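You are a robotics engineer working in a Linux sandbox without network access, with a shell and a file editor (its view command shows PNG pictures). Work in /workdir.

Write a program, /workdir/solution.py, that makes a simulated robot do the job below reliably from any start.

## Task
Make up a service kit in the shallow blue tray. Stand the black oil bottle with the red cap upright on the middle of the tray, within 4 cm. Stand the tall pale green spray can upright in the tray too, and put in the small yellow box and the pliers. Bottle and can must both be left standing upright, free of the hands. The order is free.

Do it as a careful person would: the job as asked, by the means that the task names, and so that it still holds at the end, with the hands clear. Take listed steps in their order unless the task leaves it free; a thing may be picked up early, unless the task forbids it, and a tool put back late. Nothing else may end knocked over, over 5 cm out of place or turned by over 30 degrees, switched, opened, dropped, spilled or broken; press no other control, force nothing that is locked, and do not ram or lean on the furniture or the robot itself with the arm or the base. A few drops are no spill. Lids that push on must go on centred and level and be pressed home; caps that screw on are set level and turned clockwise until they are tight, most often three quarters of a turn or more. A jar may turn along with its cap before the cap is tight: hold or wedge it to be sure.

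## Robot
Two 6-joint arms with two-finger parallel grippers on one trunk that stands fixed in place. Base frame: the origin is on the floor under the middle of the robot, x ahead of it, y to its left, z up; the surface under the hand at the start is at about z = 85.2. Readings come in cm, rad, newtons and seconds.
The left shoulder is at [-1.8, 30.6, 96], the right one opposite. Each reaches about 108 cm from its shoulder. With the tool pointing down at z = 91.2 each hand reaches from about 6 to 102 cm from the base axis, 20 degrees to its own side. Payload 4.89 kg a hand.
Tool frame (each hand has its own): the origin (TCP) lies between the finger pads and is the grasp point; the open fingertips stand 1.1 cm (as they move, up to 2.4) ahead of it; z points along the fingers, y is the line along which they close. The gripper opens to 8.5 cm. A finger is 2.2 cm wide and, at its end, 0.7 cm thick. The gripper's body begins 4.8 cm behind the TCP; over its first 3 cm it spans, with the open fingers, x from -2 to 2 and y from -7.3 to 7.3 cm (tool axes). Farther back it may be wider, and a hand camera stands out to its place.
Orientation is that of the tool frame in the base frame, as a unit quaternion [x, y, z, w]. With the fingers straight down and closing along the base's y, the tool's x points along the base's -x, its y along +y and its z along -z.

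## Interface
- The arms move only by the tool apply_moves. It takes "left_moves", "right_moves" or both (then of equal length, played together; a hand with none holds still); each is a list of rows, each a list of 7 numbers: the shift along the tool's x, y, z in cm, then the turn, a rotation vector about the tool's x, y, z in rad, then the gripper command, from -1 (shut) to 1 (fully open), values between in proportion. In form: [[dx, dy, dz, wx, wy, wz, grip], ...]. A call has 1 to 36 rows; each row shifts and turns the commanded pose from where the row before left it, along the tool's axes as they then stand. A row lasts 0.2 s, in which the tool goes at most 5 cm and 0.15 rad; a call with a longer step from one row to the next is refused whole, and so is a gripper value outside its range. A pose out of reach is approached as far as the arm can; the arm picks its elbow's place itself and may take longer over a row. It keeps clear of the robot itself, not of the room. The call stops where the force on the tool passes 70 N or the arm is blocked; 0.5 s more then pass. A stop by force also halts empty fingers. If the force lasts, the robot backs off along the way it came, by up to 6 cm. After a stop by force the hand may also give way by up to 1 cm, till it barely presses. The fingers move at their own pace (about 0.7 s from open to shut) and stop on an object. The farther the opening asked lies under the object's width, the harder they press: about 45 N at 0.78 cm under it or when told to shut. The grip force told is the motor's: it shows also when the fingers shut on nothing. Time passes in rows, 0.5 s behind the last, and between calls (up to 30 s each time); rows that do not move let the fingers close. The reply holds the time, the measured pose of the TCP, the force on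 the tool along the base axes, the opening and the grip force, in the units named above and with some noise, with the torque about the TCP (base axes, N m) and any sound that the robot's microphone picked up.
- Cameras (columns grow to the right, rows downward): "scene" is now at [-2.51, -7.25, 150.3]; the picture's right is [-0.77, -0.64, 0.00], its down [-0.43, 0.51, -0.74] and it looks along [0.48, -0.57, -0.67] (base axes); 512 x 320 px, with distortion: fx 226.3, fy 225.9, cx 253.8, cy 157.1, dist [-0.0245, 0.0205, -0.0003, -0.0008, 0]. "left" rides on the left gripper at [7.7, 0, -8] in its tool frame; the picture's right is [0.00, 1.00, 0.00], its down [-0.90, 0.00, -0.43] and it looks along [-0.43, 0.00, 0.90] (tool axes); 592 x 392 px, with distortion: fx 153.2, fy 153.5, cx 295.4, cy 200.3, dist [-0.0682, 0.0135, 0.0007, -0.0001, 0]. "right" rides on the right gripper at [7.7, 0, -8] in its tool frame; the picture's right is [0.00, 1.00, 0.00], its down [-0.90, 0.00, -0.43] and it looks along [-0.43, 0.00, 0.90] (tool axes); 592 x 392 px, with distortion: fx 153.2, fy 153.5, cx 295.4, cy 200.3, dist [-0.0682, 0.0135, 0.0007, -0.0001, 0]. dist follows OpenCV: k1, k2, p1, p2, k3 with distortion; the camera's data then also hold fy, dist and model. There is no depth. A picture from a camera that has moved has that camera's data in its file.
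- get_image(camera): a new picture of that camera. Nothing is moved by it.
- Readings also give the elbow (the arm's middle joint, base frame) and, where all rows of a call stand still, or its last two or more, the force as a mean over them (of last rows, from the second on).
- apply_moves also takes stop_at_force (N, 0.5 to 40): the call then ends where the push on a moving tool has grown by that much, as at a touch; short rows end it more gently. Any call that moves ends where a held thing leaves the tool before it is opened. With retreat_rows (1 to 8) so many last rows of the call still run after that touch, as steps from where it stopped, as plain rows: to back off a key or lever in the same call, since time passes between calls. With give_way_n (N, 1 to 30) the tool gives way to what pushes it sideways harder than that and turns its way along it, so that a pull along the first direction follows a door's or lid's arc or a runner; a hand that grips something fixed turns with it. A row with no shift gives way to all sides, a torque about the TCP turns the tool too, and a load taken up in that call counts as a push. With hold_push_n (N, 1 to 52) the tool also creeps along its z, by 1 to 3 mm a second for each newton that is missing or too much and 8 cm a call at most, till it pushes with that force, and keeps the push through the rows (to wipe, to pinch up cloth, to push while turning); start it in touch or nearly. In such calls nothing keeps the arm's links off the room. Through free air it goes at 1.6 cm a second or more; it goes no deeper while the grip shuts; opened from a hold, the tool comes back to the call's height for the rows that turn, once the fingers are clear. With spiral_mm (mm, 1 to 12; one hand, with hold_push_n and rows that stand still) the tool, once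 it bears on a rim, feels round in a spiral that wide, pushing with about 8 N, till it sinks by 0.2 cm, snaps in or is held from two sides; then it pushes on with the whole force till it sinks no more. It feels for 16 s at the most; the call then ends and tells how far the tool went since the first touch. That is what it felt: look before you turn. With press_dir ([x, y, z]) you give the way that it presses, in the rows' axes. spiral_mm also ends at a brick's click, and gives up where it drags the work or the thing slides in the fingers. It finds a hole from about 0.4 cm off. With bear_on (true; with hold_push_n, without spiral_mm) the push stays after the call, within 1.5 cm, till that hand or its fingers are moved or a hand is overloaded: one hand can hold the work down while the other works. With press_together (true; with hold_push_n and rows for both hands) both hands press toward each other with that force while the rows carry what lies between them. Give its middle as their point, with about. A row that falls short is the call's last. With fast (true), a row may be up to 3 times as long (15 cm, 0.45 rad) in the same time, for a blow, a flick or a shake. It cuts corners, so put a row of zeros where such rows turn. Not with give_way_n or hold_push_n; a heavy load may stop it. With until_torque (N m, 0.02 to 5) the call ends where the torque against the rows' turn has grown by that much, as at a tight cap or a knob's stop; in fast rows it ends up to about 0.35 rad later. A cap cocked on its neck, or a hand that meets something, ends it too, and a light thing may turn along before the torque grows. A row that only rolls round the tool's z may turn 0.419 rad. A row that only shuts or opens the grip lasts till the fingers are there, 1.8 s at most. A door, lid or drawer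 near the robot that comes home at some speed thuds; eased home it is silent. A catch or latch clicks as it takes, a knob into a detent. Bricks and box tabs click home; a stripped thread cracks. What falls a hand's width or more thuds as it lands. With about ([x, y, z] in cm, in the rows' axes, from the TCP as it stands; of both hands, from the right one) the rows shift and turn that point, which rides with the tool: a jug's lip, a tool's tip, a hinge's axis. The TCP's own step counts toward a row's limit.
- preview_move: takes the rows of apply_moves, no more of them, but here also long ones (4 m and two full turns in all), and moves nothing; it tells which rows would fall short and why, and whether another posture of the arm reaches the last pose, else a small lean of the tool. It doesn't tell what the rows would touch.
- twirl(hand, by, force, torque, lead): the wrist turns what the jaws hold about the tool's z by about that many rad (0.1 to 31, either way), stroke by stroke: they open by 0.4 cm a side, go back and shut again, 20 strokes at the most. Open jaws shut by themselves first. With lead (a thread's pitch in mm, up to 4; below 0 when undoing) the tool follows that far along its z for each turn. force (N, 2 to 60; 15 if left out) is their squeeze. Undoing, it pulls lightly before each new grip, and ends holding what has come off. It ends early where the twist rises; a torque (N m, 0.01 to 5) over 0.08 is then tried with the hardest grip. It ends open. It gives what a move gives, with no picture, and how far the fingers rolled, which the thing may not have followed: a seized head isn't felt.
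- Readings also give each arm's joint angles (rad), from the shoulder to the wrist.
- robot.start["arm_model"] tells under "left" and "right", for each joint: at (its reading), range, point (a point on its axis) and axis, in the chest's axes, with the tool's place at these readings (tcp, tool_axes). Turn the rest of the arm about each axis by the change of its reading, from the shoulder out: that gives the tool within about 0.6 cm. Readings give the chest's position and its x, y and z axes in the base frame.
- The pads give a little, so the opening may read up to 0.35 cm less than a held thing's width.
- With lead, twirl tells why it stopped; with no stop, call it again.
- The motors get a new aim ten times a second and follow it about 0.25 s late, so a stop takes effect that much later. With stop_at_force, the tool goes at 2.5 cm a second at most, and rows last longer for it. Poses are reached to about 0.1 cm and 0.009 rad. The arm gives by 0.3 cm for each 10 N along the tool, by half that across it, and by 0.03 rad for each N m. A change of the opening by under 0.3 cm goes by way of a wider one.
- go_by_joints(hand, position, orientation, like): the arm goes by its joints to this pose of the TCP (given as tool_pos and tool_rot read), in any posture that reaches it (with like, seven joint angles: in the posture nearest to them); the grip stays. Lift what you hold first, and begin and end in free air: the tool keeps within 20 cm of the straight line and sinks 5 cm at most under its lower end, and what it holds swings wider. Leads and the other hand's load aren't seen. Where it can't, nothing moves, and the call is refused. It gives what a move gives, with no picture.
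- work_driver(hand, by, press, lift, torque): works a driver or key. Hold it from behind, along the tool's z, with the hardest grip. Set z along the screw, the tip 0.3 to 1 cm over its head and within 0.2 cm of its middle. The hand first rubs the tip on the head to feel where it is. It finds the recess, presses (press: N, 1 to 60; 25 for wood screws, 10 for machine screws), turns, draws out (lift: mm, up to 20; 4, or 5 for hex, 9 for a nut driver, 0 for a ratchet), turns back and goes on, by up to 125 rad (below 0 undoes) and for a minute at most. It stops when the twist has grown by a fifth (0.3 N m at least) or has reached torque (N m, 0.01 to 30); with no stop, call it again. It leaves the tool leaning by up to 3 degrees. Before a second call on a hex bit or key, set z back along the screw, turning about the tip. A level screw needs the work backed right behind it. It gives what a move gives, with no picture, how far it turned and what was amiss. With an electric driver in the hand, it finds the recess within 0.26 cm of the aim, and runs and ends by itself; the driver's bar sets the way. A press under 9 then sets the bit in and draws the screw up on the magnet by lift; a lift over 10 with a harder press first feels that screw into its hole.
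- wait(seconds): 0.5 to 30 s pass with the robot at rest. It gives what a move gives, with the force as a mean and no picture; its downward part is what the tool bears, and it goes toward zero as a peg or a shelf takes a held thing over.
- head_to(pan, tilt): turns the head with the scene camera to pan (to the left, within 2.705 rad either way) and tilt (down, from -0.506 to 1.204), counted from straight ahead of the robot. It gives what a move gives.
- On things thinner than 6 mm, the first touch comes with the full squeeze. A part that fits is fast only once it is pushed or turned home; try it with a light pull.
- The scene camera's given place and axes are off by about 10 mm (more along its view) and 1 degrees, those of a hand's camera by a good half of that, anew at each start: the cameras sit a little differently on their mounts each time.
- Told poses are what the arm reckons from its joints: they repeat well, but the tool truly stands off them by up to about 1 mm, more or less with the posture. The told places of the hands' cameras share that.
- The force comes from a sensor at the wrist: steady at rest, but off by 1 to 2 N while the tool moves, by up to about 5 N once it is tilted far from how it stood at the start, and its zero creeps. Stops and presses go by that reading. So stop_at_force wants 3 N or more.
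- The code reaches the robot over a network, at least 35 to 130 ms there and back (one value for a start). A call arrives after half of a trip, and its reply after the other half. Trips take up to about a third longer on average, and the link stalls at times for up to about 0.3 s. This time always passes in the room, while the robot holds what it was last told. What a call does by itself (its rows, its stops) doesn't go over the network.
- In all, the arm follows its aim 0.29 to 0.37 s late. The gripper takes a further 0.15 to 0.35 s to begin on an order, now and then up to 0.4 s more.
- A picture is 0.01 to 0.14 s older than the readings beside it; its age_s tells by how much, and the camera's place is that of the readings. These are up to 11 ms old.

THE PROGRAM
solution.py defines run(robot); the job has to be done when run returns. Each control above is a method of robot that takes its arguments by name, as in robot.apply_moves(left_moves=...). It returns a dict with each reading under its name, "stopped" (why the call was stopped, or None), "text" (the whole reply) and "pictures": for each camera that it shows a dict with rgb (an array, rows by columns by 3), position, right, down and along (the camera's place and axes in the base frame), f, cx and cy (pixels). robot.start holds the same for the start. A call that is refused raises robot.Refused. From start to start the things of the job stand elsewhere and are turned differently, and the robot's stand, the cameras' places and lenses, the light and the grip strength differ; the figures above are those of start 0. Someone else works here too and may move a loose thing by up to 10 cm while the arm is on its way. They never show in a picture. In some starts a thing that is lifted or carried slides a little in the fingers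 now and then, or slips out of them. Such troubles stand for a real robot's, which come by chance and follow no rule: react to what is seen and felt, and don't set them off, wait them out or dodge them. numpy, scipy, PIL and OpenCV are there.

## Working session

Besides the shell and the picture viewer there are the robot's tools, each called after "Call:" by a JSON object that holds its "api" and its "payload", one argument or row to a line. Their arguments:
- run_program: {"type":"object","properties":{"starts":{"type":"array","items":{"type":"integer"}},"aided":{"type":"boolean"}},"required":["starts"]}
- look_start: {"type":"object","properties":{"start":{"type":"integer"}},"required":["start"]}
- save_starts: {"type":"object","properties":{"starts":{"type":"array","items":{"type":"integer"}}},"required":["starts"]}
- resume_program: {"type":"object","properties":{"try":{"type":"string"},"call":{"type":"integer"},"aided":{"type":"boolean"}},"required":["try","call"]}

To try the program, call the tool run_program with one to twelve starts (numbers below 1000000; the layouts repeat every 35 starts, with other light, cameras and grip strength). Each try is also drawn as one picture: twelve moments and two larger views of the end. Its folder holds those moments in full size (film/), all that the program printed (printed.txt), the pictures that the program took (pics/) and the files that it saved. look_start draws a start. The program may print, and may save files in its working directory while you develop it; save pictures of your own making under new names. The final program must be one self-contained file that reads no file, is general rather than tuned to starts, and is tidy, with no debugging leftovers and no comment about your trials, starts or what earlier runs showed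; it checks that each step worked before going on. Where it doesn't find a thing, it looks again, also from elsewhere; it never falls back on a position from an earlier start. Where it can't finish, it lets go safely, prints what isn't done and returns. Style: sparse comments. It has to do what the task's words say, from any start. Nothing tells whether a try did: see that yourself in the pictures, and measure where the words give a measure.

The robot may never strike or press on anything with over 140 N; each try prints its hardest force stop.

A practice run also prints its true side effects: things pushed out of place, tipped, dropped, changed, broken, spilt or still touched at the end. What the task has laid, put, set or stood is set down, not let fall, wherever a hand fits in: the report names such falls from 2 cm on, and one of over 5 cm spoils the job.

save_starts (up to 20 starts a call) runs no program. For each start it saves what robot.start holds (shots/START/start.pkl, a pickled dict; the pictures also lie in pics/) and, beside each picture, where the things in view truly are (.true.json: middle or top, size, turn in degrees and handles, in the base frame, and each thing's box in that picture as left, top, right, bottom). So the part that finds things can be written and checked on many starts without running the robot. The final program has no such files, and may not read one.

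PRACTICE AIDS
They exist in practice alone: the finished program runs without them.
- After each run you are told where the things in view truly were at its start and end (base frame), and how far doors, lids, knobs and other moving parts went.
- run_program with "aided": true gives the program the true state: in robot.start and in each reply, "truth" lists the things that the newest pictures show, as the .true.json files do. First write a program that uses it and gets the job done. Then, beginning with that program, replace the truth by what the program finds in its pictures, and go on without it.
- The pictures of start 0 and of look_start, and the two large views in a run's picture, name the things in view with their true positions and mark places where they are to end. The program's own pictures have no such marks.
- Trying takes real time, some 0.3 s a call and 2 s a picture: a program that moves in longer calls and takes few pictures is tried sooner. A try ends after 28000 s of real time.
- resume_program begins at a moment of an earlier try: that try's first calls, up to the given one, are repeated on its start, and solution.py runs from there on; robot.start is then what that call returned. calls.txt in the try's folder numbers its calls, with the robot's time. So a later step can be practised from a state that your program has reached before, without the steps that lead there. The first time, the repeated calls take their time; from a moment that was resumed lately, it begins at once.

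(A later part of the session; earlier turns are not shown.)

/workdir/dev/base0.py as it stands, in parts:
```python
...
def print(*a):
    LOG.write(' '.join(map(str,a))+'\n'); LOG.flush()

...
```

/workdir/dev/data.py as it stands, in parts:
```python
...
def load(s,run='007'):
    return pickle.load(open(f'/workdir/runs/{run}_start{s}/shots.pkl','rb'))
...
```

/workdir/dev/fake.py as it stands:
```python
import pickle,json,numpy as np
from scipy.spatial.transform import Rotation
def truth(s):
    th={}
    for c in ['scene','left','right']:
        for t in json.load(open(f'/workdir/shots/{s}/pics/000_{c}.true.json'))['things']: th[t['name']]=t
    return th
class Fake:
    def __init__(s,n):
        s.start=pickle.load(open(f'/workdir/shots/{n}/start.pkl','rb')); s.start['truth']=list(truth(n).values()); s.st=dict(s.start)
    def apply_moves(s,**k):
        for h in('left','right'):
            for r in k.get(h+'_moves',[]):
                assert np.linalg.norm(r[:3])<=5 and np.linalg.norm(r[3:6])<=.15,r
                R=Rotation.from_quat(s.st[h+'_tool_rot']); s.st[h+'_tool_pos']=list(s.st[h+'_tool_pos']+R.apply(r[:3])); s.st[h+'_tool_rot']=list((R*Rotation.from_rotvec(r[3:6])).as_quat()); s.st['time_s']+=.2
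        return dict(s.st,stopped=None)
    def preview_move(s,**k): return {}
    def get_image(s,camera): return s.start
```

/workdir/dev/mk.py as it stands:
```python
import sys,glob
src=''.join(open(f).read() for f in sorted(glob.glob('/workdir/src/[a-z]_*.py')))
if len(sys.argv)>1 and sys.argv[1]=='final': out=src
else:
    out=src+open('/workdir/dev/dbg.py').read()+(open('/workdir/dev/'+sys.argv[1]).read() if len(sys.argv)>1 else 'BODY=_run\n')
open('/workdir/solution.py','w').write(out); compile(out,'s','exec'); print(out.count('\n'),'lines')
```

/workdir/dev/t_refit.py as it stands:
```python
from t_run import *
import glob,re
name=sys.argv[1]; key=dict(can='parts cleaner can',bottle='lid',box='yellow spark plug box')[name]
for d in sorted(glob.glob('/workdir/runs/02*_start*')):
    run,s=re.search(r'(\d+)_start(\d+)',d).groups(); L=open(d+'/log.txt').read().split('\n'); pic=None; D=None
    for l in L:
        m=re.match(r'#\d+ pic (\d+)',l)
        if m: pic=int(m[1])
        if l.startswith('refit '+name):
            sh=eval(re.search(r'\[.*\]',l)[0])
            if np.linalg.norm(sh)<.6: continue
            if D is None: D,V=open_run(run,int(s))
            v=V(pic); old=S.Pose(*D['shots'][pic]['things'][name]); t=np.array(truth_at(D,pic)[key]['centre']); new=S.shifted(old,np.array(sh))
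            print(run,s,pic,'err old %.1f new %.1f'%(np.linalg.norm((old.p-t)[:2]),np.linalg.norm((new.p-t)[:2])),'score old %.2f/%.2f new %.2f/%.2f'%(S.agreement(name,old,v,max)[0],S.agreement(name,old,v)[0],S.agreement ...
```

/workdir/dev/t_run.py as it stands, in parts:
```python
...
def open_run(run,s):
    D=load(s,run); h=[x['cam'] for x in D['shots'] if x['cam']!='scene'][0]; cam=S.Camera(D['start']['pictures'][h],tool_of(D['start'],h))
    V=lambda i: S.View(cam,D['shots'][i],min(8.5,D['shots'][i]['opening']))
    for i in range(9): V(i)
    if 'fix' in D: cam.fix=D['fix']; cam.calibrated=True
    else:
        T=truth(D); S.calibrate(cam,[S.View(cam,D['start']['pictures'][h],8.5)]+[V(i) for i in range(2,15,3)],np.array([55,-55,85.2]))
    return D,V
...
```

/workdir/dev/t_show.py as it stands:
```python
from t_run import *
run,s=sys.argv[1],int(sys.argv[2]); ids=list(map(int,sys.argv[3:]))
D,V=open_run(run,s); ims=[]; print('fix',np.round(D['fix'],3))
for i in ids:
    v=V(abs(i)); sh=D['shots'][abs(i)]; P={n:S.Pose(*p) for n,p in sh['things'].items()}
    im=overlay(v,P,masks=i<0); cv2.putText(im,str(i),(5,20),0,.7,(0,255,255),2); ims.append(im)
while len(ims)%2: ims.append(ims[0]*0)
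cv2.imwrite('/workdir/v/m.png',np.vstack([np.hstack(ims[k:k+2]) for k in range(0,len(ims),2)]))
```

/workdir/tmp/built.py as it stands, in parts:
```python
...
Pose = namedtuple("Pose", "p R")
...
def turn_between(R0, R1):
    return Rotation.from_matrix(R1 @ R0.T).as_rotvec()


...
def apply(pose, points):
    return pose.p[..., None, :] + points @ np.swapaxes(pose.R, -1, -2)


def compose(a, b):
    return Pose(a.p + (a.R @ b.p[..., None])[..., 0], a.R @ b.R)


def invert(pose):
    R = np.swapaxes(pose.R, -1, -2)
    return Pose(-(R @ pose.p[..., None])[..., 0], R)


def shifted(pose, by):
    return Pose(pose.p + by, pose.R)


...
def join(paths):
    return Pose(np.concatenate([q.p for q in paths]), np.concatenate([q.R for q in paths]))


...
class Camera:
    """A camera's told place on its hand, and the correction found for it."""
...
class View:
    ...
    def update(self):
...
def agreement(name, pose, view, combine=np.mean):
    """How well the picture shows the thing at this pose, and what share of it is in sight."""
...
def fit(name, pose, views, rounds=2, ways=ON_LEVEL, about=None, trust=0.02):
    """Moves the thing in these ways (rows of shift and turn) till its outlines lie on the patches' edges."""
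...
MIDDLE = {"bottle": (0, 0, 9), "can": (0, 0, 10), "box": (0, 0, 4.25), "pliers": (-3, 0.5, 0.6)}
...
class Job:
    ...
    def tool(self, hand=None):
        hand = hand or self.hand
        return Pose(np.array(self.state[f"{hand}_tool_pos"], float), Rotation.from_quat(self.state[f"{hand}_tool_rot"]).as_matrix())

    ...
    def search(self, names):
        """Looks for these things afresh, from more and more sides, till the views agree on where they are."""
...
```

```bash
cd /workdir && for s in 15 2; do grep -B9 "has moved" runs/022_start$s/log.txt | grep -v "^things\|pic [0-9]* [a-z]* $" | cut -c1-140; done; grep -B8 -A3 "can slipped" runs/022_start21/log.txt | grep -v "^things\|pic [0-9]* [a-z]* $" | cut -c1-170;  grep -B7 "pliers slipped" runs/022_start3/log.txt | grep -v "^things\|pic [0-9]* [a-z]* $" | cut -c1-170; grep -B14 -A5 "watch box 0.0" runs/022_start{2,3}/log.txt -h | grep -v "^things\|pic [0-9]* [a-z]* $" | cut -c1-170
```

```text
#80 t=149.3 apply l 1  p [68.31, -0.97, 97.39] o 6.43 F [1.6, 1.1, 1.2] q1 0.35  
#81 t=151.7 apply l 6 {'stop_at_force': 6} p [66.66, -1.42, 94.47] o 6.43 F [1.5, 1.1, 1.4] q1 0.36  
refit box 0.7 [0.13, 0.17, 0.0] -0.08
#83 t=154.2 apply l 6 {'stop_at_force': 6} p [64.92, -1.65, 91.45] o 6.43 F [1.8, 1.2, 1.4] q1 0.37  
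refit box 0.84 [-1.86, -0.43, 0.0] -0.57
#85 t=155.6 apply l 3  p [64.92, -1.65, 91.45] o 6.43 F [1.63, 1.18, 1.38] q1 0.37  
#86 t=157.8 apply l 7  p [68.4, -1.0, 97.45] o 6.43 F [1.4, 1.2, 1.5] q1 0.35  
TROUBLE the box has moved
--
#100 t=182.9 apply l 1  p [60.5, -2.69, 96.41] o 6.43 F [-2.4, 0.2, -2.4] q1 0.7  
#101 t=185.3 apply l 6 {'stop_at_force': 6} p [62.88, -2.0, 93.83] o 6.43 F [-2.5, -0.2, -2.0] q1 0.66  
refit box 0.79 [0.0, 0.0, 0.0] 0.0
#103 t=187.8 apply l 6 {'stop_at_force': 6} p [65.27, -1.5, 91.41] o 6.43 F [-2.5, -0.2, -2.4] q1 0.63  
refit box 0.88 [1.44, 0.43, 0.0] -0.06
#105 t=189.2 apply l 3  p [65.26, -1.5, 91.4] o 6.43 F [-2.55, -0.28, -2.48] q1 0.63  
#106 t=191.4 apply l 7  p [60.46, -2.74, 96.33] o 6.43 F [-2.6, 0.1, -2.8] q1 0.7  
TROUBLE the box has moved
#44 t=84.4 apply r 6  p [71.57, -52.58, 94.72] o 4.85 F [-0.3, -0.5, 0.5] q1 -0.34  
refit pliers 1.86 [0.06, -0.32, 0.0] 0.03
#46 t=85.7 apply r 1  p [71.63, -52.95, 94.78] o 4.85 F [0.1, -0.1, 0.3] q1 -0.34  
#47 t=88.0 apply r 6 {'stop_at_force': 6} p [71.87, -53.22, 91.25] o 4.8 F [0.2, 0.0, 1.0] q1 -0.34  
#48 pic 18 right pliers [75.7, -48.1, 85.7] -26.0; handle [77.9, -47.3, 85.7] 
refit pliers 0.48 [1.07, 1.43, 0.0] -0.29
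#49 t=89.6 apply r 3  p [71.88, -53.23, 91.27] o 4.85 F [0.03, 0.03, 0.77] q1 -0.34  
#50 t=91.8 apply r 7  p [71.26, -52.52, 98.14] o 4.85 F [0.1, 0.2, 0.0] q1 -0.34  
TROUBLE the pliers has moved
#130 pic 53 right SLID can [-0.1, -0.2, -4.9]; SLID button [-0.1, -0.2, -4.9]
slide can 0.0 0.88 0.88
carry 0.89 [31.99, -66.87, 106.38] 10.5
heights [0.9, 2.4, 2.4, 3.9, 5.4, 6.9, 8.4, 9.9, 10.4, 10.4, 10.4, 10.4, 9.9, 8.9, 7.4, 6.4, 7.9, 9.4, 10.9, 10.9, 10.9, 10.9, 10.9, 10.9, 10.9, 9.4, 9.4, 7.8, 6.2, 4.5, 
#132 t=187.6 apply r 1  p [74.45, -52.8, 108.27] o 2.97 F [-0.3, -1.0, -6.1] q1 -0.09  
#133 t=189.2 apply r 26 {'stop_at_force': 4} p [74.45, -52.78, 107.91] o 2.97 F [-0.4, -0.6, -1.3] q1 -0.09 stopped in row 6 (right hand): the force on the tool changed b
#134 t=191.1 apply r 3  p [74.46, -52.78, 107.89] o 8.51 F [-0.11, -0.75, -1.19] q1 -0.09  
#135 t=193.1 apply r 7  p [77.23, -47.79, 111.86] o 8.51 F [-0.2, -1.6, -1.2] q1 -0.02  
TROUBLE the can slipped out
#137 t=197.3 apply r 16  p [74.52, -35.38, 129.21] o 8.51 F [0.0, 0.1, -0.1] q1 -0.08  
#138 pic 54 right can [74.4, -52.6, 95.7] -152.0; button [74.4, -52.6, 107.6] 
#52 t=100.3 apply r 5  p [73.82, -58.43, 88.71] o 1.87 F [0.4, 0.0, -2.5] q1 -0.43  
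carry 0.38 [36.59, -43.08, 88.13] 18.0
heights [1.0, 2.9, 4.9, 6.8, 8.7, 10.7, 12.6, 14.5, 16.5, 18.4, 18.4, 18.4, 18.4, 18.4, 18.4, 18.4, 18.4, 18.4, 18.4, 18.4, 18.4, 18.4, 18.4, 18.4, 18.4, 18.4, 18.4, 18.4
#55 t=108.4 apply r 9  p [73.79, -58.42, 106.19] o 0.0 F [0.7, -0.3, -0.2] q1 -0.43 stopped in row 9 (right hand): the held thing left the tool; the commanded pose is now
#56 t=110.4 apply r 3  p [73.79, -58.42, 106.19] o 3.81 F [0.41, -0.3, -0.23] q1 -0.43  
#57 t=112.6 apply r 7  p [73.78, -58.44, 113.16] o 3.81 F [0.4, -0.2, 0.0] q1 -0.43  
TROUBLE the pliers slipped out
#114 t=188.7 apply r 10  p [27.72, -37.75, 98.83] o 2.6 F [-1.0, 0.2, 0.1] q1 0.06  
#115 pic 44 right SLID box [-0.0, 0.1, -2.0]
slide box 0.0 0.82 0.82
#116 t=191.1 apply r 8  p [23.83, -41.58, 98.85] o 2.6 F [-0.1, 0.7, 0.3] q1 -0.26  
#117 pic 45 right SLID box [-0.0, 0.0, -1.9]
slide box 0.0 0.8 0.8
#118 t=192.1 apply r 1  p [23.87, -41.6, 96.61] o 2.6 F [-0.8, -0.1, 0.5] q1 -0.26  
#119 pic 46 right SLID box [-0.1, 0.0, -2.0]
slide box 0.0 0.77 0.77
#120 t=195.6 apply r 27 {'stop_at_force': 4} p [23.76, -41.53, 93.98] o 2.6 F [-0.5, 0.1, 1.8] q1 -0.25 stopped in row 14 (right hand): the force on the tool changed by a
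down [-0.09, 0.03, -0.09]
#121 t=197.3 apply r 3  p [23.76, -41.53, 93.98] o 5.15 F [-0.79, 0.05, 0.93] q1 -0.25  
#122 t=199.4 apply r 7  p [26.83, -39.71, 100.06] o 5.15 F [-0.2, -0.1, 0.1] q1 -0.16  
#123 pic 47 right box [27.8, -40.4, 87.1] -74.0
watch box 0.0 0.84 [31.79, -39.55, 87.05]
#125 t=203.3 apply r 13  p [37.62, -37.11, 125.22] o 8.53 F [-0.1, 0.2, -0.3] q1 -0.16  
#128 t=208.3 apply r 19  p [12.6, -24.09, 133.33] o 8.53 F [0.2, -0.8, 0.5] q1 1.06  
--
#118 t=203.1 apply r 1  p [34.15, -23.82, 95.5] o 2.99 F [0.3, -0.7, -0.9] q1 0.28  
#119 pic 45 right SLID box [-0.1, -0.0, -1.6]
slide box 0.25 0.81 0.81
#120 t=206.0 apply r 10  p [26.33, -39.93, 98.5] o 2.99 F [0.6, -0.7, -0.6] q1 -0.38  
#121 pic 46 right SLID box [-0.1, 0.0, -1.9]
slide box 0.5 0.59 0.58
#122 t=207.2 apply r 1  p [26.36, -39.94, 96.3] o 2.99 F [0.8, -0.9, -0.3] q1 -0.38  
#123 pic 47 right SLID box [-0.1, 0.0, -1.9]
slide box 0.5 0.58 0.56
#124 t=210.8 apply r 27 {'stop_at_force': 4} p [26.37, -40.0, 93.71] o 2.99 F [0.2, -1.0, 0.8] q1 -0.38 stopped in row 14 (right hand): the force on the tool changed by a
down [0.01, -0.04, -0.03]
#125 t=212.6 apply r 3  p [26.37, -40.0, 93.71] o 5.2 F [0.19, -0.91, 0.2] q1 -0.39  
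#126 t=214.8 apply r 7  p [28.11, -39.51, 100.46] o 5.2 F [0.0, -1.1, -0.3] q1 -0.34  
#127 pic 48 right box [30.1, -38.8, 86.9] 41.0
watch box 0.0 0.84 [33.8, -37.72, 87.05]
#129 t=218.6 apply r 12  p [33.83, -34.69, 123.49] o 8.47 F [0.2, -0.5, -0.2] q1 -0.19  
#132 t=222.0 apply r 10  p [53.06, -58.1, 130.15] o 8.47 F [-0.4, 0.2, -0.8] q1 -0.61  
```

```bash
cd /workdir/dev && sed -i "s#runs/02\*_start#runs/022_start#" t_refit.py && python t_refit.py box; python t_show.py 022 3 44 45 47 48
```

```text
022 15 32 err old 0.7 new 2.6 score old 0.72/0.72 new 0.80/0.80 dist 0.5
022 15 39 err old 0.3 new 1.2 score old 0.76/0.76 new 0.86/0.86 dist 0.4
fix [ 0.293 -0.187  0.231 -0.007  0.001  0.006]
```

View /workdir/v/m.png

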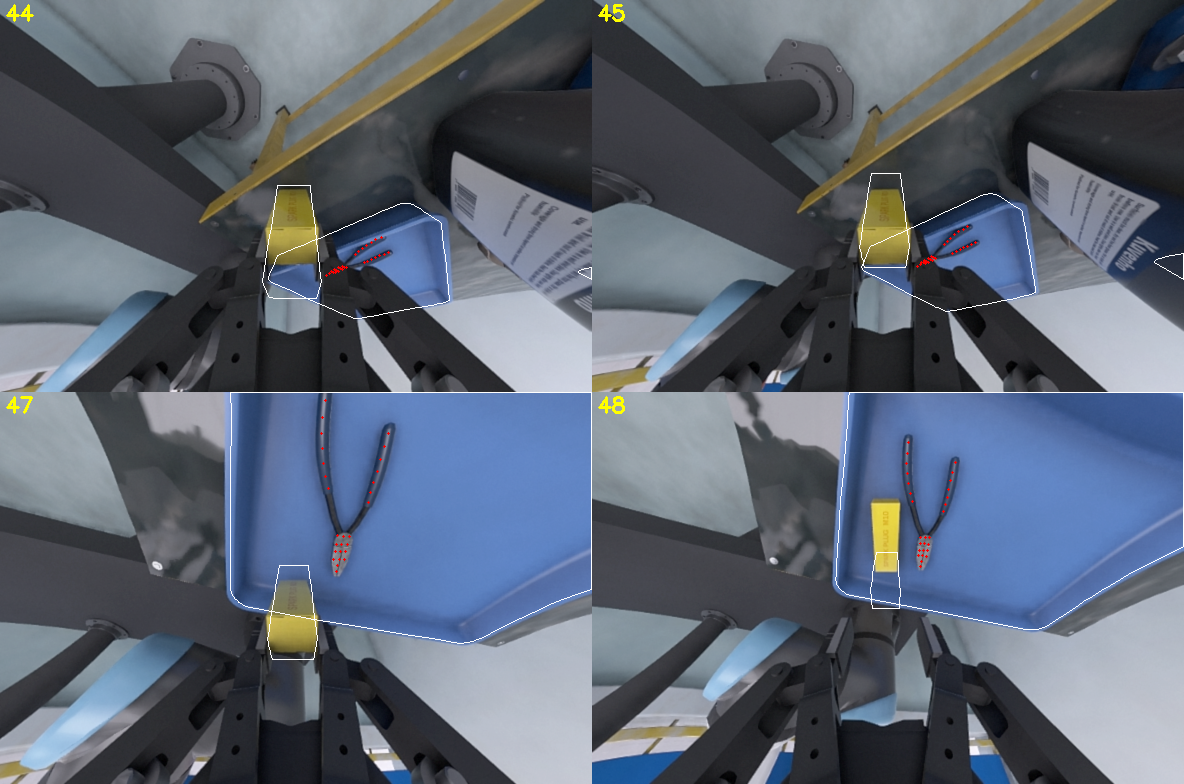

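```bash
cd /workdir && sed -n '118,128p' runs/022_start3/calls.txt | cut -c1-200; cat > solution.py <<'E'
import numpy as np
def show(robot,tag):
    r=robot.get_image(camera='right')
    print(tag,[(t['name'][-5:],t.get('centre'),t.get('yaw'),t.get('tilt')) for t in r['truth'] if 'box' in t['name']], [t for t in r['truth'] if 'box' in t['name']] if tag=='a' else '')
def run(robot):
    show(robot,'a')
    for o in (3.2,3.6,4.2,5.2):
        r=robot.apply_moves(right_moves=[[0]*6+[2*o/8.5-1]]); print(r['right_opening'],r['right_ft_force']); show(robot,o)
    for k in range(3):
        r=robot.apply_moves(right_moves=[[0,0,-1,0,0,0,2*5.2/8.5-1]]*2); show(robot,'back')
E
```

```text
118 203.1 s apply_moves
119 203.2 s get_image
120 206.0 s apply_moves
121 206.1 s get_image
122 207.2 s apply_moves
123 207.3 s get_image
124 210.8 s apply_moves
125 212.6 s apply_moves
126 214.8 s apply_moves
127 214.9 s get_image
128 215.4 s preview_move
```

Call:
{"api": "resume_program", "payload": {
  "try": "022_start3",
  "call": 124,
  "aided": true
}}

```text
start 3: the program ran to its end; ended at 221 s after 15 calls; force stops 0; side effects: none; picture: runs/023_start3/film.png
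truly, at the start (base frame, cm): motor oil bottle middle [50.0, -31.0, 96.3], turned 90.0 degrees; blue tray top [34.0, -53.3, 85.6], turned 92.0 degrees; parts cleaner can middle [74.2, -76.0, 95.7], turned 35.0 degrees; yellow spark plug box middle [34.2, -23.9, 89.4], turned -124.0 degrees; blue parts tray middle [34.0, -53.3, 87.1], turned 92.0 degrees; blue pliers middle [73.0, -55.0, 85.7], turned -180.0 degrees; lid middle [50.0, -31.0, 106.7], turned 90.0 degrees; oily rag middle [59.1, -51.2, 89.5], turned 130.0 degrees; sliding vice jaw middle [63.0, -24.3, 96.0], slid to 0.8 (shut 0.0, open 8.0); vice handle middle [61.6, -15.0, 86.3], turned to 576.0 degrees (shut 0.0, open 5760.0); pliers handle middle [71.4, -56.7, 85.7], turned to -0.0 degrees (shut 0.0, open 32.0)
truly, at the end (base frame, cm): motor oil bottle middle [50.0, -31.0, 96.3], turned 90.0 degrees; blue tray top [34.0, -53.3, 85.6], turned 92.0 degrees; parts cleaner can middle [74.2, -76.0, 95.7], turned 35.0 degrees; yellow spark plug box middle [30.1, -38.8, 86.9], turned 40.0 degrees; blue parts tray middle [34.0, -53.3, 87.1], turned 92.0 degrees; blue pliers middle [33.6, -41.8, 86.1], turned -37.0 degrees; pliers handle middle [33.8, -44.1, 86.1], turned to -0.0 degrees (shut 0.0, open 32.0); lid middle [50.0, -31.0, 106.7], turned 90.0 degrees; oily rag middle [59.1, -51.2, 89.5], turned 130.0 degrees; sliding vice jaw middle [63.0, -24.3, 96.0], slid to 0.8 (shut 0.0, open 8.0); vice handle middle [61.6, -15.0, 86.3], turned to 576.0 degrees (shut 0.0, open 5760.0)
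truly, parts that move: sliding vice jaw slides from 0 (shut) to 80 (open) mm: 8 at the start, 8 to 8 on the way, 8 at the end; vice handle turns from 0 (shut) to 5760 (open) degrees: 576 at the start, 576 to 576 on the way, 576 at the end; pliers handle turns from 0 (shut) to 32 (open) degrees: -0 at the start, -0 to -0 on the way, -0 at the end; spray button slides from 0 (shut) to 3 (open) mm: -0 at the start, -0 to -0 on the way, -0 at the end
a [('g box', [26.4, -40.0, 90.0], -163.0, 22)] [{'name': 'yellow spark plug box', 'centre': [26.4, -40.0, 90.0], 'size': [2.6, 3.0, 8.5], 'yaw': -163.0, 'tilt': 22, 'foot_top_z': [85.6, 94.5]}]
3.2 [0.0, -0.8, 0.0]
3.2 [('g box', [30.1, -38.8, 86.9], 40.0, 90)] 
3.6 [0.2, -0.8, 0.0]
3.6 [('g box', [30.1, -38.8, 86.9], 40.0, 90)] 
4.15 [0.0, -0.8, 0.1]
4.2 [('g box', [30.1, -38.8, 86.9], 40.0, 90)] 
5.17 [0.0, -0.8, 0.0]
5.2 [('g box', [30.1, -38.8, 86.9], 40.0, 90)] 
back [('g box', [30.1, -38.8, 86.9], 40.0, 90)] 
back [('g box', [30.1, -38.8, 86.9], 40.0, 90)] 
back [('g box', [30.1, -38.8, 86.9], 40.0, 90)]
```

```bash
cd /workdir && cat > dev/t_tilts.py <<'E'
import glob,pickle,sys,numpy as np
KEY=dict(can='parts cleaner can',bottle='motor oil bottle',box='yellow spark plug box')
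for f in sorted(glob.glob('/workdir/runs/%s_start*/shots.pkl'%sys.argv[1])):
    D=pickle.load(open(f,'rb')); out=[]; last=None
    for i,s in enumerate(D['shots']):
        h=s['held'] and s['held'][0]
        if h in KEY:
            t=[t for t in s['truth'] if t['name']==KEY[h]]
            if h!=last: out.append([h,i,[]])
            if t: out[-1][2].append(t[0].get('tilt',0))
        last=h
    print(f.split('/')[-2],[o for o in out if o[2] and max(o[2])>1])
E
python dev/t_tilts.py '0[12][0-9]' | grep -v '\[\]$' | cut -c1-260
```

```text
Traceback (most recent call last):
  File "/workdir/dev/t_tilts.py", line 6, in <module>
    h=s['held'] and s['held'][0]
      ~^^^^^^^^
KeyError: 'held'
```

```bash
cd /workdir && sed -i "s/h=s\['held'\] and/h=s.get('held') and/" dev/t_tilts.py && python dev/t_tilts.py '0[12][0-9]' | cut -c1-260
```

```text
010_start1 []
010_start9 []
013_start1 []
013_start3 []
013_start5 []
013_start9 []
014_start1 [['bottle', 68, [0, 0, 0, 0, 0, 0, 2, 2, 2, 2, 2, 2]]]
014_start3 [['bottle', 59, [0, 0, 0, 0, 17, 29, 3, 3, 3, 3, 3]]]
014_start5 []
014_start9 [['box', 33, [0, 0, 0, 1, 0, 0, 0, 0, 0, 3, 3, 3, 1, 1]]]
015_start14 []
015_start15 []
015_start3 []
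015_start5 [['box', 56, [0, 0, 0, 0, 1, 2, 2]]]
016_start15 []
016_start18 []
016_start28 []
016_start32 [['box', 20, [0, 0, 0, 0, 0, 3]]]
016_start5 []
016_start7 [['box', 87, [0, 16, 19, 19, 19, 19, 19, 19, 19, 19, 19, 19, 19, 19, 19]], ['can', 109, [0, 0, 0, 0, 3, 3, 3, 3, 3, 3]], ['bottle', 193, [0, 1, 1, 5, 5, 5, 5, 5]]]
017_start5 []
017_start7 []
018_start18 []
019_start15 []
019_start18 []
019_start24 []
020_start15 []
020_start18 []
020_start5 []
020_start7 []
021_start13 [['bottle', 68, [22, 17, 13, 14, 14, 14, 13, 13, 13, 13, 13, 13, 13, 13]]]
021_start2 [['box', 31, [0, 0, 0, 2, 3, 2, 2]]]
021_start21 [['can', 58, [0, 0, 0, 3, 3, 3, 3, 3, 3, 3]]]
021_start24 []
021_start30 [['box', 40, [0, 2, 2]]]
021_start33 []
021_start34 []
021_start6 []
022_start13 []
022_start15 []
022_start2 [['box', 38, [0, 0, 0, 22, 22, 22, 22, 22, 22]]]
022_start21 []
022_start24 []
022_start3 [['box', 41, [0, 0, 22, 22, 22, 22, 22]]]
022_start30 []
022_start7 [['can', 32, [0, 0, 0, 1, 1, 1, 1, 2, 2, 2, 2]]]
```

```bash
cd /workdir && python dev/mk.py && cat dev/t_find.py | head -30 && cat > dev/t_slip.py <<'E'
from t_run import *
import glob,re
KEY=dict(can='parts cleaner can',bottle='motor oil bottle',box='yellow spark plug box')
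out=[]
for d in sorted(glob.glob('/workdir/runs/0[12][0-9]_start*')):
    run,s=re.search(r'(\d+)_start(\d+)',d).groups()
    if int(run)<14 or run in('017','018','023'): continue
    try: D,V=open_run(run,int(s))
    except Exception as e: print(d,e); continue
    last=None
    for i,sh in enumerate(D['shots']):
        h=sh.get('held') and sh['held'][0]
        if h in KEY:
            if h!=last: out.append(dict(name=h,tag='%s/%s/%d'%(run,s,i),cam=V(i).camera,shots=[],in_hand=sh['held'][1]))
            T={t['name']:t for t in sh['truth']}
            out[-1]['shots'].append(dict(pic={k:v for k,v in sh.items() if k not in('truth','things')},true=T.get(KEY[h]),top=T.get(dict(can='spray button',bottle='lid',box='')[h])))
        last=h
for o in out: o['cam']=dict(fix=o['cam'].fix,gains=o['cam'].gains,mount=tuple(o['cam'].mount))
for n in KEY: pickle.dump([o for o in out if o['name']==n],open('/workdir/tmp/holds_%s.pkl'%n,'wb')); print(n,sum(o['name']==n for o in out),sum(len(o['shots']) for o in out if o['name']==n))
E
cd dev && time python t_slip.py
```

```text
1640 lines
from lib import *
fix=pickle.load(open('/workdir/tmp/fix.pkl','rb'))
N={'tray':'blue parts tray','bottle':'motor oil bottle','can':'parts cleaner can','box':'yellow spark plug box'}
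PER={'tray':180,'bottle':180,'can':1e-3,'box':90,'pliers':360}
def pliers_pose(t,off=126):
    p=S.standing(*t['centre'][:2],np.radians(t['yaw'])); return S.compose(p,S.Pose(np.array([-.8,3.3,0]),S.turn_z(np.radians(off))))
def true_poses(T):
    P={n:S.standing(*T[k]['centre'][:2],np.radians(T[k]['yaw'])) for n,k in N.items() if k in T}
    if 'blue pliers' in T: P['pliers']=pliers_pose(T['blue pliers'])
    return P
def err(n,r,P):
    if r is None: return '%s NONE'%n
    return '%s %.2f %3.0f° s%.2f%s'%(n,np.linalg.norm((r.pose.p-P[n].p)[:2]),S.wrap(np.degrees(S.heading(r.pose.R)-S.heading(P[n].R)),PER[n]),r.score,'' if r.pose.R[2,2]>.9 else ' LYING')
level=lambda p: S.BENCH+0*p[...,0]
if __name__=='__main__':
  for s in SET:
    D=load(s); cam,V,T,mid=views_of(D,fix[s]); P=true_poses(T); out=[]
    for n in N:
        t=time.time(); r=S.locate(n,V,level,lambda p:np.linalg.norm((p-mid)[:2])<60); out.append(err(n,r,P)+' %.1fs'%(time.time()-t))
    t=time.time(); r=S.locate_pliers(V,level,mid,45); out.append(err('pliers',r,P)+' %.1fs'%(time.time()-t))
    print(s,' | '.join(out),flush=True)
/workdir/runs/019_start15 '<' not supported between instances of 'NoneType' and 'float'
/workdir/runs/019_start18 '<' not supported between instances of 'NoneType' and 'float'
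/workdir/runs/019_start24 '<' not supported between instances of 'NoneType' and 'float'
can 37 248
bottle 31 216
box 32 210
real	0m24.756s
user	0m20.715s
sys	0m3.174s
```

```bash
cd /workdir/dev && cat > t_slip2.py <<'E'
from t_run import *
import itertools
def holds(name):
    for o in pickle.load(open('/workdir/tmp/holds_%s.pkl'%name,'rb')):
        p=o['shots'][0]['pic']; cam=S.Camera(p); cam.__dict__.update(fix=o['cam']['fix'],gains=o['cam']['gains'],mount=S.Pose(*o['cam']['mount']),calibrated=True)
        yield o,[S.View(cam,s['pic'],min(8.5,s['pic']['opening'])) for s in o['shots']]
def slip(name,pose,view,trust):
    side=view.tool.R[:,1]; fw=np.cross(side,S.UP); mid=S.apply(pose,np.array([S.MIDDLE[name]]))[0]
    ways=np.array([[*fw,0,0,0],[*S.UP,0,0,0],[0,0,0,*side]])
    opts=[S.shifted(pose,-d*S.UP) for d in (0,1,2,3,4)]
    best=max(opts,key=lambda p:S.agreement(name,p,view)[0])
    return S.fit(name,best,[view],rounds=3,ways=ways,about=view.tool.p,trust=trust)
if __name__=='__main__':
    name=sys.argv[1]; trust=float(sys.argv[2]); E=[]
    for o,V in holds(name):
        if len(V)<2: continue
        ref=S.fit(name,S.compose(V[0].tool,S.Pose(*o['in_hand'])),[V[0]],ways=np.eye(6)[:3],trust=0.3); ref=slip(name,ref,V[0],trust); app=S.compose(S.invert(V[0].tool),ref)
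        t0=o['shots'][0]['true']; row=[]; bad=False
        if not t0: continue
        c0=V[0].tool.R.T@(np.array(t0['centre'])-V[0].tool.p); M=np.array([(0,0,t0['size'][2]/2)])
        for s,v in zip(o['shots'][1:],V[1:]):
            if not s['true']: continue
            p0=S.compose(v.tool,app); p=slip(name,p0,v,trust); tilt=np.degrees(S.turn_between(p0.R,p.R)@v.tool.R[:,1]); dz=(S.apply(p,M)-S.apply(p0,M))[0,2]
            tz=(np.array(s['true']['centre'])-v.tool.p-v.tool.R@c0)[2]; tt=s['true'].get('tilt',0)-t0.get('tilt',0)
            E.append((abs(tilt)-abs(tt),dz-tz)); row.append('%.0f/%d %.1f/%.1f (%.2f>%.2f)'%(tilt,tt,dz,tz,S.agreement(name,p0,v)[0],S.agreement(name,p,v)[0])); bad|=abs(E[-1][0])>4 or abs(E[-1][1])>.7 or abs(tt)>4
        if bad: print(o['tag'],' | '.join(row[:8]))
    E=np.abs(E); print(name,len(E),'tilt err pct 50/90/99',np.percentile(E[:,0],[50,90,99]).round(1),'dz',np.percentile(E[:,1],[50,90,99]).round(2))
E
(python t_slip2.py box 0.1 > ../tmp/a.txt & python t_slip2.py can 0.1 > ../tmp/b.txt; wait; python t_slip2.py bottle 0.1 > ../tmp/c.txt); cut -c1-260 ../tmp/[abc].txt
```

```text
014/1/59 -1/0 0.2/-0.0 (0.97>0.98) | 3/0 -0.3/-0.1 (0.96>0.98) | 2/0 -0.9/-0.0 (0.97>0.97) | 1/0 -0.7/-0.0 (0.97>0.97)
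014/9/33 -2/0 0.7/-0.0 (0.96>0.97) | -4/0 1.3/-0.1 (0.96>0.97) | -1/1 0.3/-0.0 (0.96>0.97) | -0/0 0.4/-0.0 (0.95>0.97) | -5/0 1.7/-0.1 (0.96>0.95) | -4/0 0.5/-0.1 (0.95>0.96) | -5/0 0.4/-0.1 (0.89>0.96) | -5/0 0.4/-0.1 (0.89>0.96)
015/14/43 -1/0 0.6/0.1 (0.98>0.98) | -2/0 0.9/0.0 (0.98>0.98) | 13/0 -4.7/0.0 (0.87>0.87) | -6/0 -0.2/0.0 (0.81>0.98) | -6/0 -1.1/0.0 (0.82>0.97)
015/15/27 24/0 -0.5/-0.1 (0.59>0.63) | 41/0 -0.3/0.0 (0.47>0.67) | 41/0 -0.2/-0.1 (0.48>0.68) | 40/0 -0.1/-0.0 (0.48>0.68)
015/5/56 0/0 -0.0/-0.0 (0.96>0.96) | 1/0 -0.2/-0.1 (0.96>0.96) | 0/0 -0.8/-0.1 (0.97>0.96) | 0/1 -1.1/-0.1 (0.94>0.96) | 0/2 -0.9/-0.1 (0.96>0.96) | 0/2 -0.9/-0.0 (0.96>0.96)
016/15/26 11/0 0.1/0.0 (0.94>0.92) | 28/0 0.0/-0.0 (0.82>0.91) | 27/0 0.0/0.0 (0.84>0.90) | 26/-1 0.3/-0.0 (0.83>0.85)
016/28/20 -1/0 -0.0/-0.1 (0.96>0.96) | -3/0 -0.0/-0.0 (0.97>0.97) | -1/0 0.0/-0.1 (0.96>0.96) | -1/0 -1.1/-0.1 (0.94>0.97) | -1/0 -1.3/-0.0 (0.92>0.95) | -2/0 -1.2/-0.1 (0.93>0.96)
016/32/20 -2/0 0.8/-0.1 (0.97>0.98) | -2/0 0.8/-0.0 (0.97>0.97) | -4/0 1.4/-0.1 (0.80>0.80) | -9/0 -1.1/-0.0 (0.79>0.96) | -9/3 -1.1/-0.4 (0.77>0.98)
016/5/100 -0/0 -0.0/-0.0 (0.96>0.96) | 1/0 -0.1/-0.0 (0.94>0.97) | 0/0 -1.1/-0.0 (0.90>0.92) | 0/1 -0.6/-0.0 (0.98>0.96) | 1/0 -0.4/0.0 (0.99>0.96) | 0/0 -0.4/0.0 (1.00>0.96)
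016/7/87 1/16 2.2/-0.9 (0.67>0.97) | 1/19 2.8/-0.9 (0.69>0.98) | 6/19 14.4/-0.9 (0.34>0.15) | 1/19 -1.8/-1.0 (0.36>0.97) | 4/19 2.0/-0.9 (0.52>0.86) | 7/19 2.1/-1.0 (0.51>0.85) | 7/19 2.2/-1.0 (0.50>0.84) | 7/19 2.2/-1.0 (0.49>0.83)
020/18/37 -0/0 -0.0/-0.1 (0.83>0.83) | 1/0 -0.1/-0.1 (0.80>0.81) | 6/0 -0.1/-0.1 (0.81>0.81) | 3/0 -0.1/-0.1 (0.78>0.78) | 8/0 -0.2/-0.1 (0.78>0.81)
020/5/37 -0/0 -0.0/0.1 (0.97>0.97) | 2/0 -0.5/-0.2 (0.95>0.97) | 11/1 -1.7/-0.4 (0.91>0.98) | 10/1 -1.7/-0.4 (0.90>0.98) | 7/0 -1.6/-0.4 (0.90>0.97) | 5/1 -1.5/-0.5 (0.91>0.97)
020/7/21 -2/0 0.0/-0.1 (0.97>0.96) | -3/0 0.0/-0.0 (0.97>0.97) | 5/0 -0.2/-0.0 (0.95>0.99) | 4/0 -0.2/-0.1 (0.95>0.99)
021/13/33 -4/1 -0.2/-0.6 (0.88>0.88) | -0/1 -0.7/-0.6 (0.88>0.92) | -7/0 0.4/-0.6 (0.84>0.79) | -5/1 0.2/-0.6 (0.84>0.81)
021/2/31 3/0 0.1/-0.0 (0.72>0.75) | 20/0 0.5/-0.1 (0.73>0.78) | 10/2 1.6/-0.2 (0.68>0.97) | 9/3 1.0/-0.2 (0.74>0.93) | 11/2 1.0/-0.3 (0.73>0.93) | 10/2 0.9/-0.2 (0.74>0.93)
021/21/20 -0/0 0.0/-0.1 (0.96>0.96) | -0/0 -0.0/-0.1 (0.97>0.97) | -0/0 -0.8/-0.1 (0.96>0.96) | -0/0 -0.8/-0.1 (0.96>0.96) | -0/0 -0.8/-0.1 (0.96>0.96) | -0/0 -0.8/-0.0 (0.96>0.96)
021/30/40 3/2 -1.0/-0.8 (0.89>0.97) | 4/2 -1.5/-0.7 (0.91>0.96)
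021/34/53 -2/0 0.1/-0.0 (0.98>0.98) | -0/0 0.1/-0.1 (0.98>0.98) | -3/0 0.6/-0.1 (0.95>0.91) | -4/0 1.0/-0.1 (0.94>0.85)
021/6/44 -1/0 0.0/0.1 (0.92>0.92) | -2/0 -0.2/0.1 (0.91>0.95) | -3/0 -0.1/0.0 (0.90>0.93) | -5/0 0.3/0.0 (0.90>0.91) | -3/0 0.3/-0.0 (0.90>0.90)
022/13/33 -5/0 -0.3/-0.0 (0.89>0.95) | -10/0 -0.3/-0.1 (0.93>0.97) | -12/1 -0.3/0.0 (0.94>0.98) | -16/0 -0.3/-0.0 (0.92>0.96) | -30/1 -0.0/-0.1 (0.76>0.83) | -29/1 -0.0/-0.1 (0.76>0.82)
022/2/38 5/0 0.1/-0.1 (0.91>0.93) | 4/0 0.0/-0.0 (0.92>0.94) | -16/22 -2.4/-2.0 (0.73>0.94) | -14/22 -2.5/-2.0 (0.73>0.95) | -16/22 -2.3/-2.0 (0.72>0.97) | -17/22 -2.4/-2.0 (0.73>0.96) | -21/22 -2.1/-2.0 (0.71>0.96) | -20/22 -2.1/-2.0 (0.71>0.96)
022/21/20 -0/0 -0.1/0.1 (0.98>0.96) | -0/0 -0.1/0.0 (0.98>0.96) | 0/0 -0.8/0.0 (0.94>0.96) | 0/0 -0.8/0.0 (0.94>0.96) | -0/0 -0.8/0.1 (0.95>0.96) | 0/0 -0.8/0.1 (0.94>0.96)
022/3/41 1/0 0.0/-0.1 (0.97>0.97) | -22/22 -1.7/-1.5 (0.68>0.97) | -22/22 -1.7/-1.5 (0.68>0.96) | -22/22 -1.7/-1.6 (0.68>0.97) | -36/22 -1.5/-1.8 (0.49>0.90) | -37/22 -1.7/-1.8 (0.47>0.90)
022/30/33 2/0 -0.5/-0.1 (0.98>0.97) | 9/0 -1.5/0.0 (0.97>0.97) | 5/1 -0.9/-0.0 (0.97>0.97) | 3/0 -1.2/-0.1 (0.89>0.89) | 6/0 -2.0/-0.1 (0.85>0.88) | 3/0 -1.5/-0.1 (0.94>0.95) | 4/0 -1.5/-0.1 (0.94>0.95)
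022/7/20 -1/0 -0.1/0.1 (0.97>0.97) | -1/0 -0.1/0.1 (0.97>0.97) | -0/0 -0.8/0.1 (0.97>0.95) | -0/0 -0.8/0.0 (0.97>0.96) | -0/0 -0.7/0.0 (0.98>0.96) | -0/0 -0.7/0.0 (0.98>0.96)
box 178 tilt err pct 50/90/99 [ 2.2 14.7 40.3] dz [0.34 1.48 3.95]
015/14/31 2/1 0.0/0.0 (0.96>0.97) | 2/1 0.0/0.0 (0.97>0.96) | 2/1 0.0/0.1 (0.97>0.97) | 2/0 0.0/0.1 (0.97>0.97) | 5/0 0.1/0.0 (0.97>0.97)
016/28/49 1/0 -0.3/-0.0 (0.36>0.36) | -0/0 0.7/-0.1 (0.36>0.36) | 0/0 0.5/-0.0 (0.30>0.29) | -17/0 -3.9/-0.0 (0.04>0.06) | -17/0 -3.9/-0.1 (0.02>0.03)
020/15/76 0/0 0.2/-0.0 (0.42>0.46) | 3/0 0.6/-0.0 (0.41>0.44) | 5/1 1.1/-0.1 (0.40>0.43) | -0/0 0.0/0.0 (0.42>0.44) | 1/0 0.3/-0.0 (0.42>0.42) | -1/0 0.0/0.0 (0.41>0.41) | -2/1 -0.1/0.0 (0.36>0.36)
021/2/49 -4/0 -0.5/-0.1 (0.79>0.57) | -7/0 0.2/-0.1 (0.65>0.74) | -4/0 0.4/-0.1 (0.74>0.83) | -0/0 -0.0/-0.1 (0.76>0.79) | 1/0 -0.0/-0.1 (0.77>0.58) | -1/0 -0.4/-0.1 (0.77>0.53) | 1/0 -0.0/-0.1 (0.79>0.85) | -1/0 0.0/-0.1 (0.78>0.84)
022/15/56 -1/0 -0.1/-0.1 (0.44>0.44) | -0/0 -0.1/0.0 (0.43>0.44) | 2/0 1.3/-0.1 (0.38>0.40) | -3/0 -0.6/-0.1 (0.35>0.37) | -0/1 0.1/0.0 (0.32>0.33) | -2/0 0.2/-0.1 (0.40>0.41) | -3/0 0.0/-0.0 (0.41>0.41)
022/30/47 -1/0 -0.0/-0.1 (0.34>0.34) | 7/0 -1.6/-2.3 (0.07>0.47) | 8/0 -2.2/-2.3 (0.05>0.31) | 2/0 -2.9/-2.3 (0.06>0.44) | -2/0 -2.6/-2.3 (0.14>0.60) | -15/0 -2.3/-2.4 (0.00>0.37) | -10/0 -2.3/-2.4 (0.00>0.35)
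can 211 tilt err pct 50/90/99 [ 0.8  3.  14.3] dz [0.05 0.27 1.35]
014/3/59 0/0 0.0/-0.1 (0.96>0.96) | 0/0 0.0/-0.1 (0.96>0.97) | 2/0 -0.1/-0.0 (0.97>0.97) | 3/17 -0.1/-0.2 (0.94>0.97) | -1/29 0.4/-1.1 (0.83>0.93) | -8/3 1.3/-5.2 (0.35>0.54) | -24/3 5.2/-5.1 (0.29>0.26) | -7/3 1.6/-5.1 (0.34>0.39)
016/15/52 -2/0 -0.1/-0.1 (0.92>0.92) | -3/0 -0.1/-0.1 (0.92>0.93) | -2/0 0.0/-0.0 (0.88>0.92) | -7/0 -0.3/-0.0 (0.87>0.89) | -9/0 0.3/-0.1 (0.88>0.72) | -4/0 -0.2/-0.1 (0.86>0.87)
016/28/59 1/0 -0.0/-0.0 (0.97>0.97) | -0/0 -0.1/-0.0 (0.96>0.97) | -7/0 -0.2/-0.0 (0.96>0.96) | -12/0 -0.7/-0.1 (0.83>0.90) | -7/0 -0.8/0.0 (0.81>0.88)
016/7/193 1/1 -0.1/-0.2 (0.88>0.96) | 1/1 -0.1/-0.2 (0.87>0.96) | -6/5 -2.3/-2.3 (0.16>0.94) | -5/5 -2.3/-2.3 (0.16>0.94) | -6/5 -2.3/-2.3 (0.16>0.94) | -3/5 -2.4/-2.2 (0.00>0.94) | -3/5 -2.4/-2.2 (0.00>0.94)
020/15/65 1/0 -0.2/-0.3 (0.82>0.92) | 2/0 -0.2/-0.4 (0.81>0.91) | 5/0 -0.3/-0.3 (0.74>0.92) | 2/1 -0.6/-0.3 (0.72>0.93) | 2/0 -0.6/-0.3 (0.70>0.91)
020/18/70 2/-1 -0.1/-0.1 (0.96>0.96) | 3/-1 -0.1/-0.1 (0.95>0.96) | 6/-1 -0.1/-0.2 (0.96>0.97) | -3/-1 -0.1/-0.1 (0.98>0.96) | -3/-1 -0.1/-0.1 (0.97>0.96) | 0/-1 -0.3/-0.1 (0.96>0.96)
020/5/59 4/0 -0.2/-0.1 (0.75>0.75) | -6/0 0.1/-0.1 (0.74>0.74) | 5/0 -0.1/-0.1 (0.95>0.97) | 8/0 0.1/-0.1 (0.95>0.97) | 7/0 -0.0/-0.1 (0.95>0.97) | 7/0 -0.0/-0.1 (0.95>0.97)
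021/13/59 0/0 0.0/-0.1 (0.95>0.95) | 1/0 0.1/-0.1 (0.94>0.95) | -3/0 1.4/-0.1 (0.73>0.88)
021/13/68 4/-5 0.2/-0.5 (0.91>0.92) | 4/-9 -0.1/-0.6 (0.91>0.91) | 4/-8 0.0/-0.7 (0.90>0.90) | 4/-8 0.1/-0.8 (0.90>0.91) | 4/-8 -0.1/-0.8 (0.90>0.91) | 4/-9 -0.0/-0.8 (0.90>0.91) | 4/-9 -0.1/-0.8 (0.91>0.91) | 4/-9 -0.0/-0.7 (0.90>0.91)
021/13/88 13/0 0.9/-0.3 (0.79>0.89) | 11/0 0.6/-0.3 (0.79>0.89) | 1/1 -0.2/-0.3 (0.73>0.85) | -6/1 -0.5/-0.3 (0.73>0.84)
021/2/71 1/0 0.1/-0.1 (0.93>0.94) | -0/0 0.2/-0.1 (0.92>0.93) | -8/0 0.3/-0.1 (0.93>0.95) | -4/0 0.3/-0.1 (0.92>0.95) | -3/0 0.4/-0.1 (0.92>0.95)
021/33/55 -1/0 -0.2/-0.1 (0.94>0.97) | -3/0 -0.3/-0.1 (0.93>0.97) | -2/0 -0.2/-0.1 (0.94>0.97) | -0/0 -0.1/-0.1 (0.94>0.96) | -0/0 -0.2/-0.1 (0.92>0.96) | -36/0 1.7/-0.1 (0.92>0.95)
022/13/62 -0/0 -0.2/0.1 (0.87>0.86) | -0/0 -0.0/0.0 (0.88>0.88) | -5/0 -0.9/0.1 (0.88>0.90) | -3/0 0.6/0.1 (0.89>0.91) | -2/0 0.7/0.1 (0.90>0.93)
022/2/67 -4/1 0.1/-0.1 (0.96>0.96) | -0/1 0.2/-0.0 (0.94>0.96) | -5/1 -0.3/-0.1 (0.96>0.95) | 1/0 -0.3/-0.1 (0.97>0.96) | 1/0 -0.3/-0.1 (0.98>0.96)
022/21/73 -0/0 -0.1/-0.1 (0.95>0.96) | 0/0 -0.2/-0.0 (0.95>0.95) | 0/0 0.2/-0.1 (0.95>0.96) | -18/0 0.6/-0.2 (0.95>0.96) | -20/0 0.8/-0.2 (0.94>0.95)
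022/3/68 -10/0 -0.4/-0.1 (0.85>0.86) | -3/0 -0.0/-0.0 (0.85>0.87) | -2/0 -0.7/-0.1 (0.81>0.96) | -2/1 -0.7/-0.1 (0.78>0.96) | -2/1 -0.7/-0.1 (0.78>0.96)
022/30/59 -0/0 -0.0/-0.0 (0.97>0.97) | 2/0 -0.0/-0.1 (0.98>0.97) | -2/0 0.1/-0.0 (0.96>0.97) | -4/0 -0.0/-0.1 (0.96>0.97) | 23/1 0.2/-0.1 (0.72>0.87) | 29/1 1.4/-0.1 (0.73>0.87) | 26/1 0.8/-0.1 (0.72>0.87) | 15/0 -1.0/-0.0 (0.72>0.87)
022/7/64 -1/0 -0.0/-0.1 (0.83>0.84) | -3/0 -0.2/-0.1 (0.87>0.87) | -3/0 -0.1/-0.0 (0.93>0.93) | 14/1 0.1/-0.0 (0.79>0.93) | 14/1 0.1/-0.0 (0.79>0.93)
bottle 185 tilt err pct 50/90/99 [ 1.9  8.4 27.8] dz [0.19 0.78 6.76]
```

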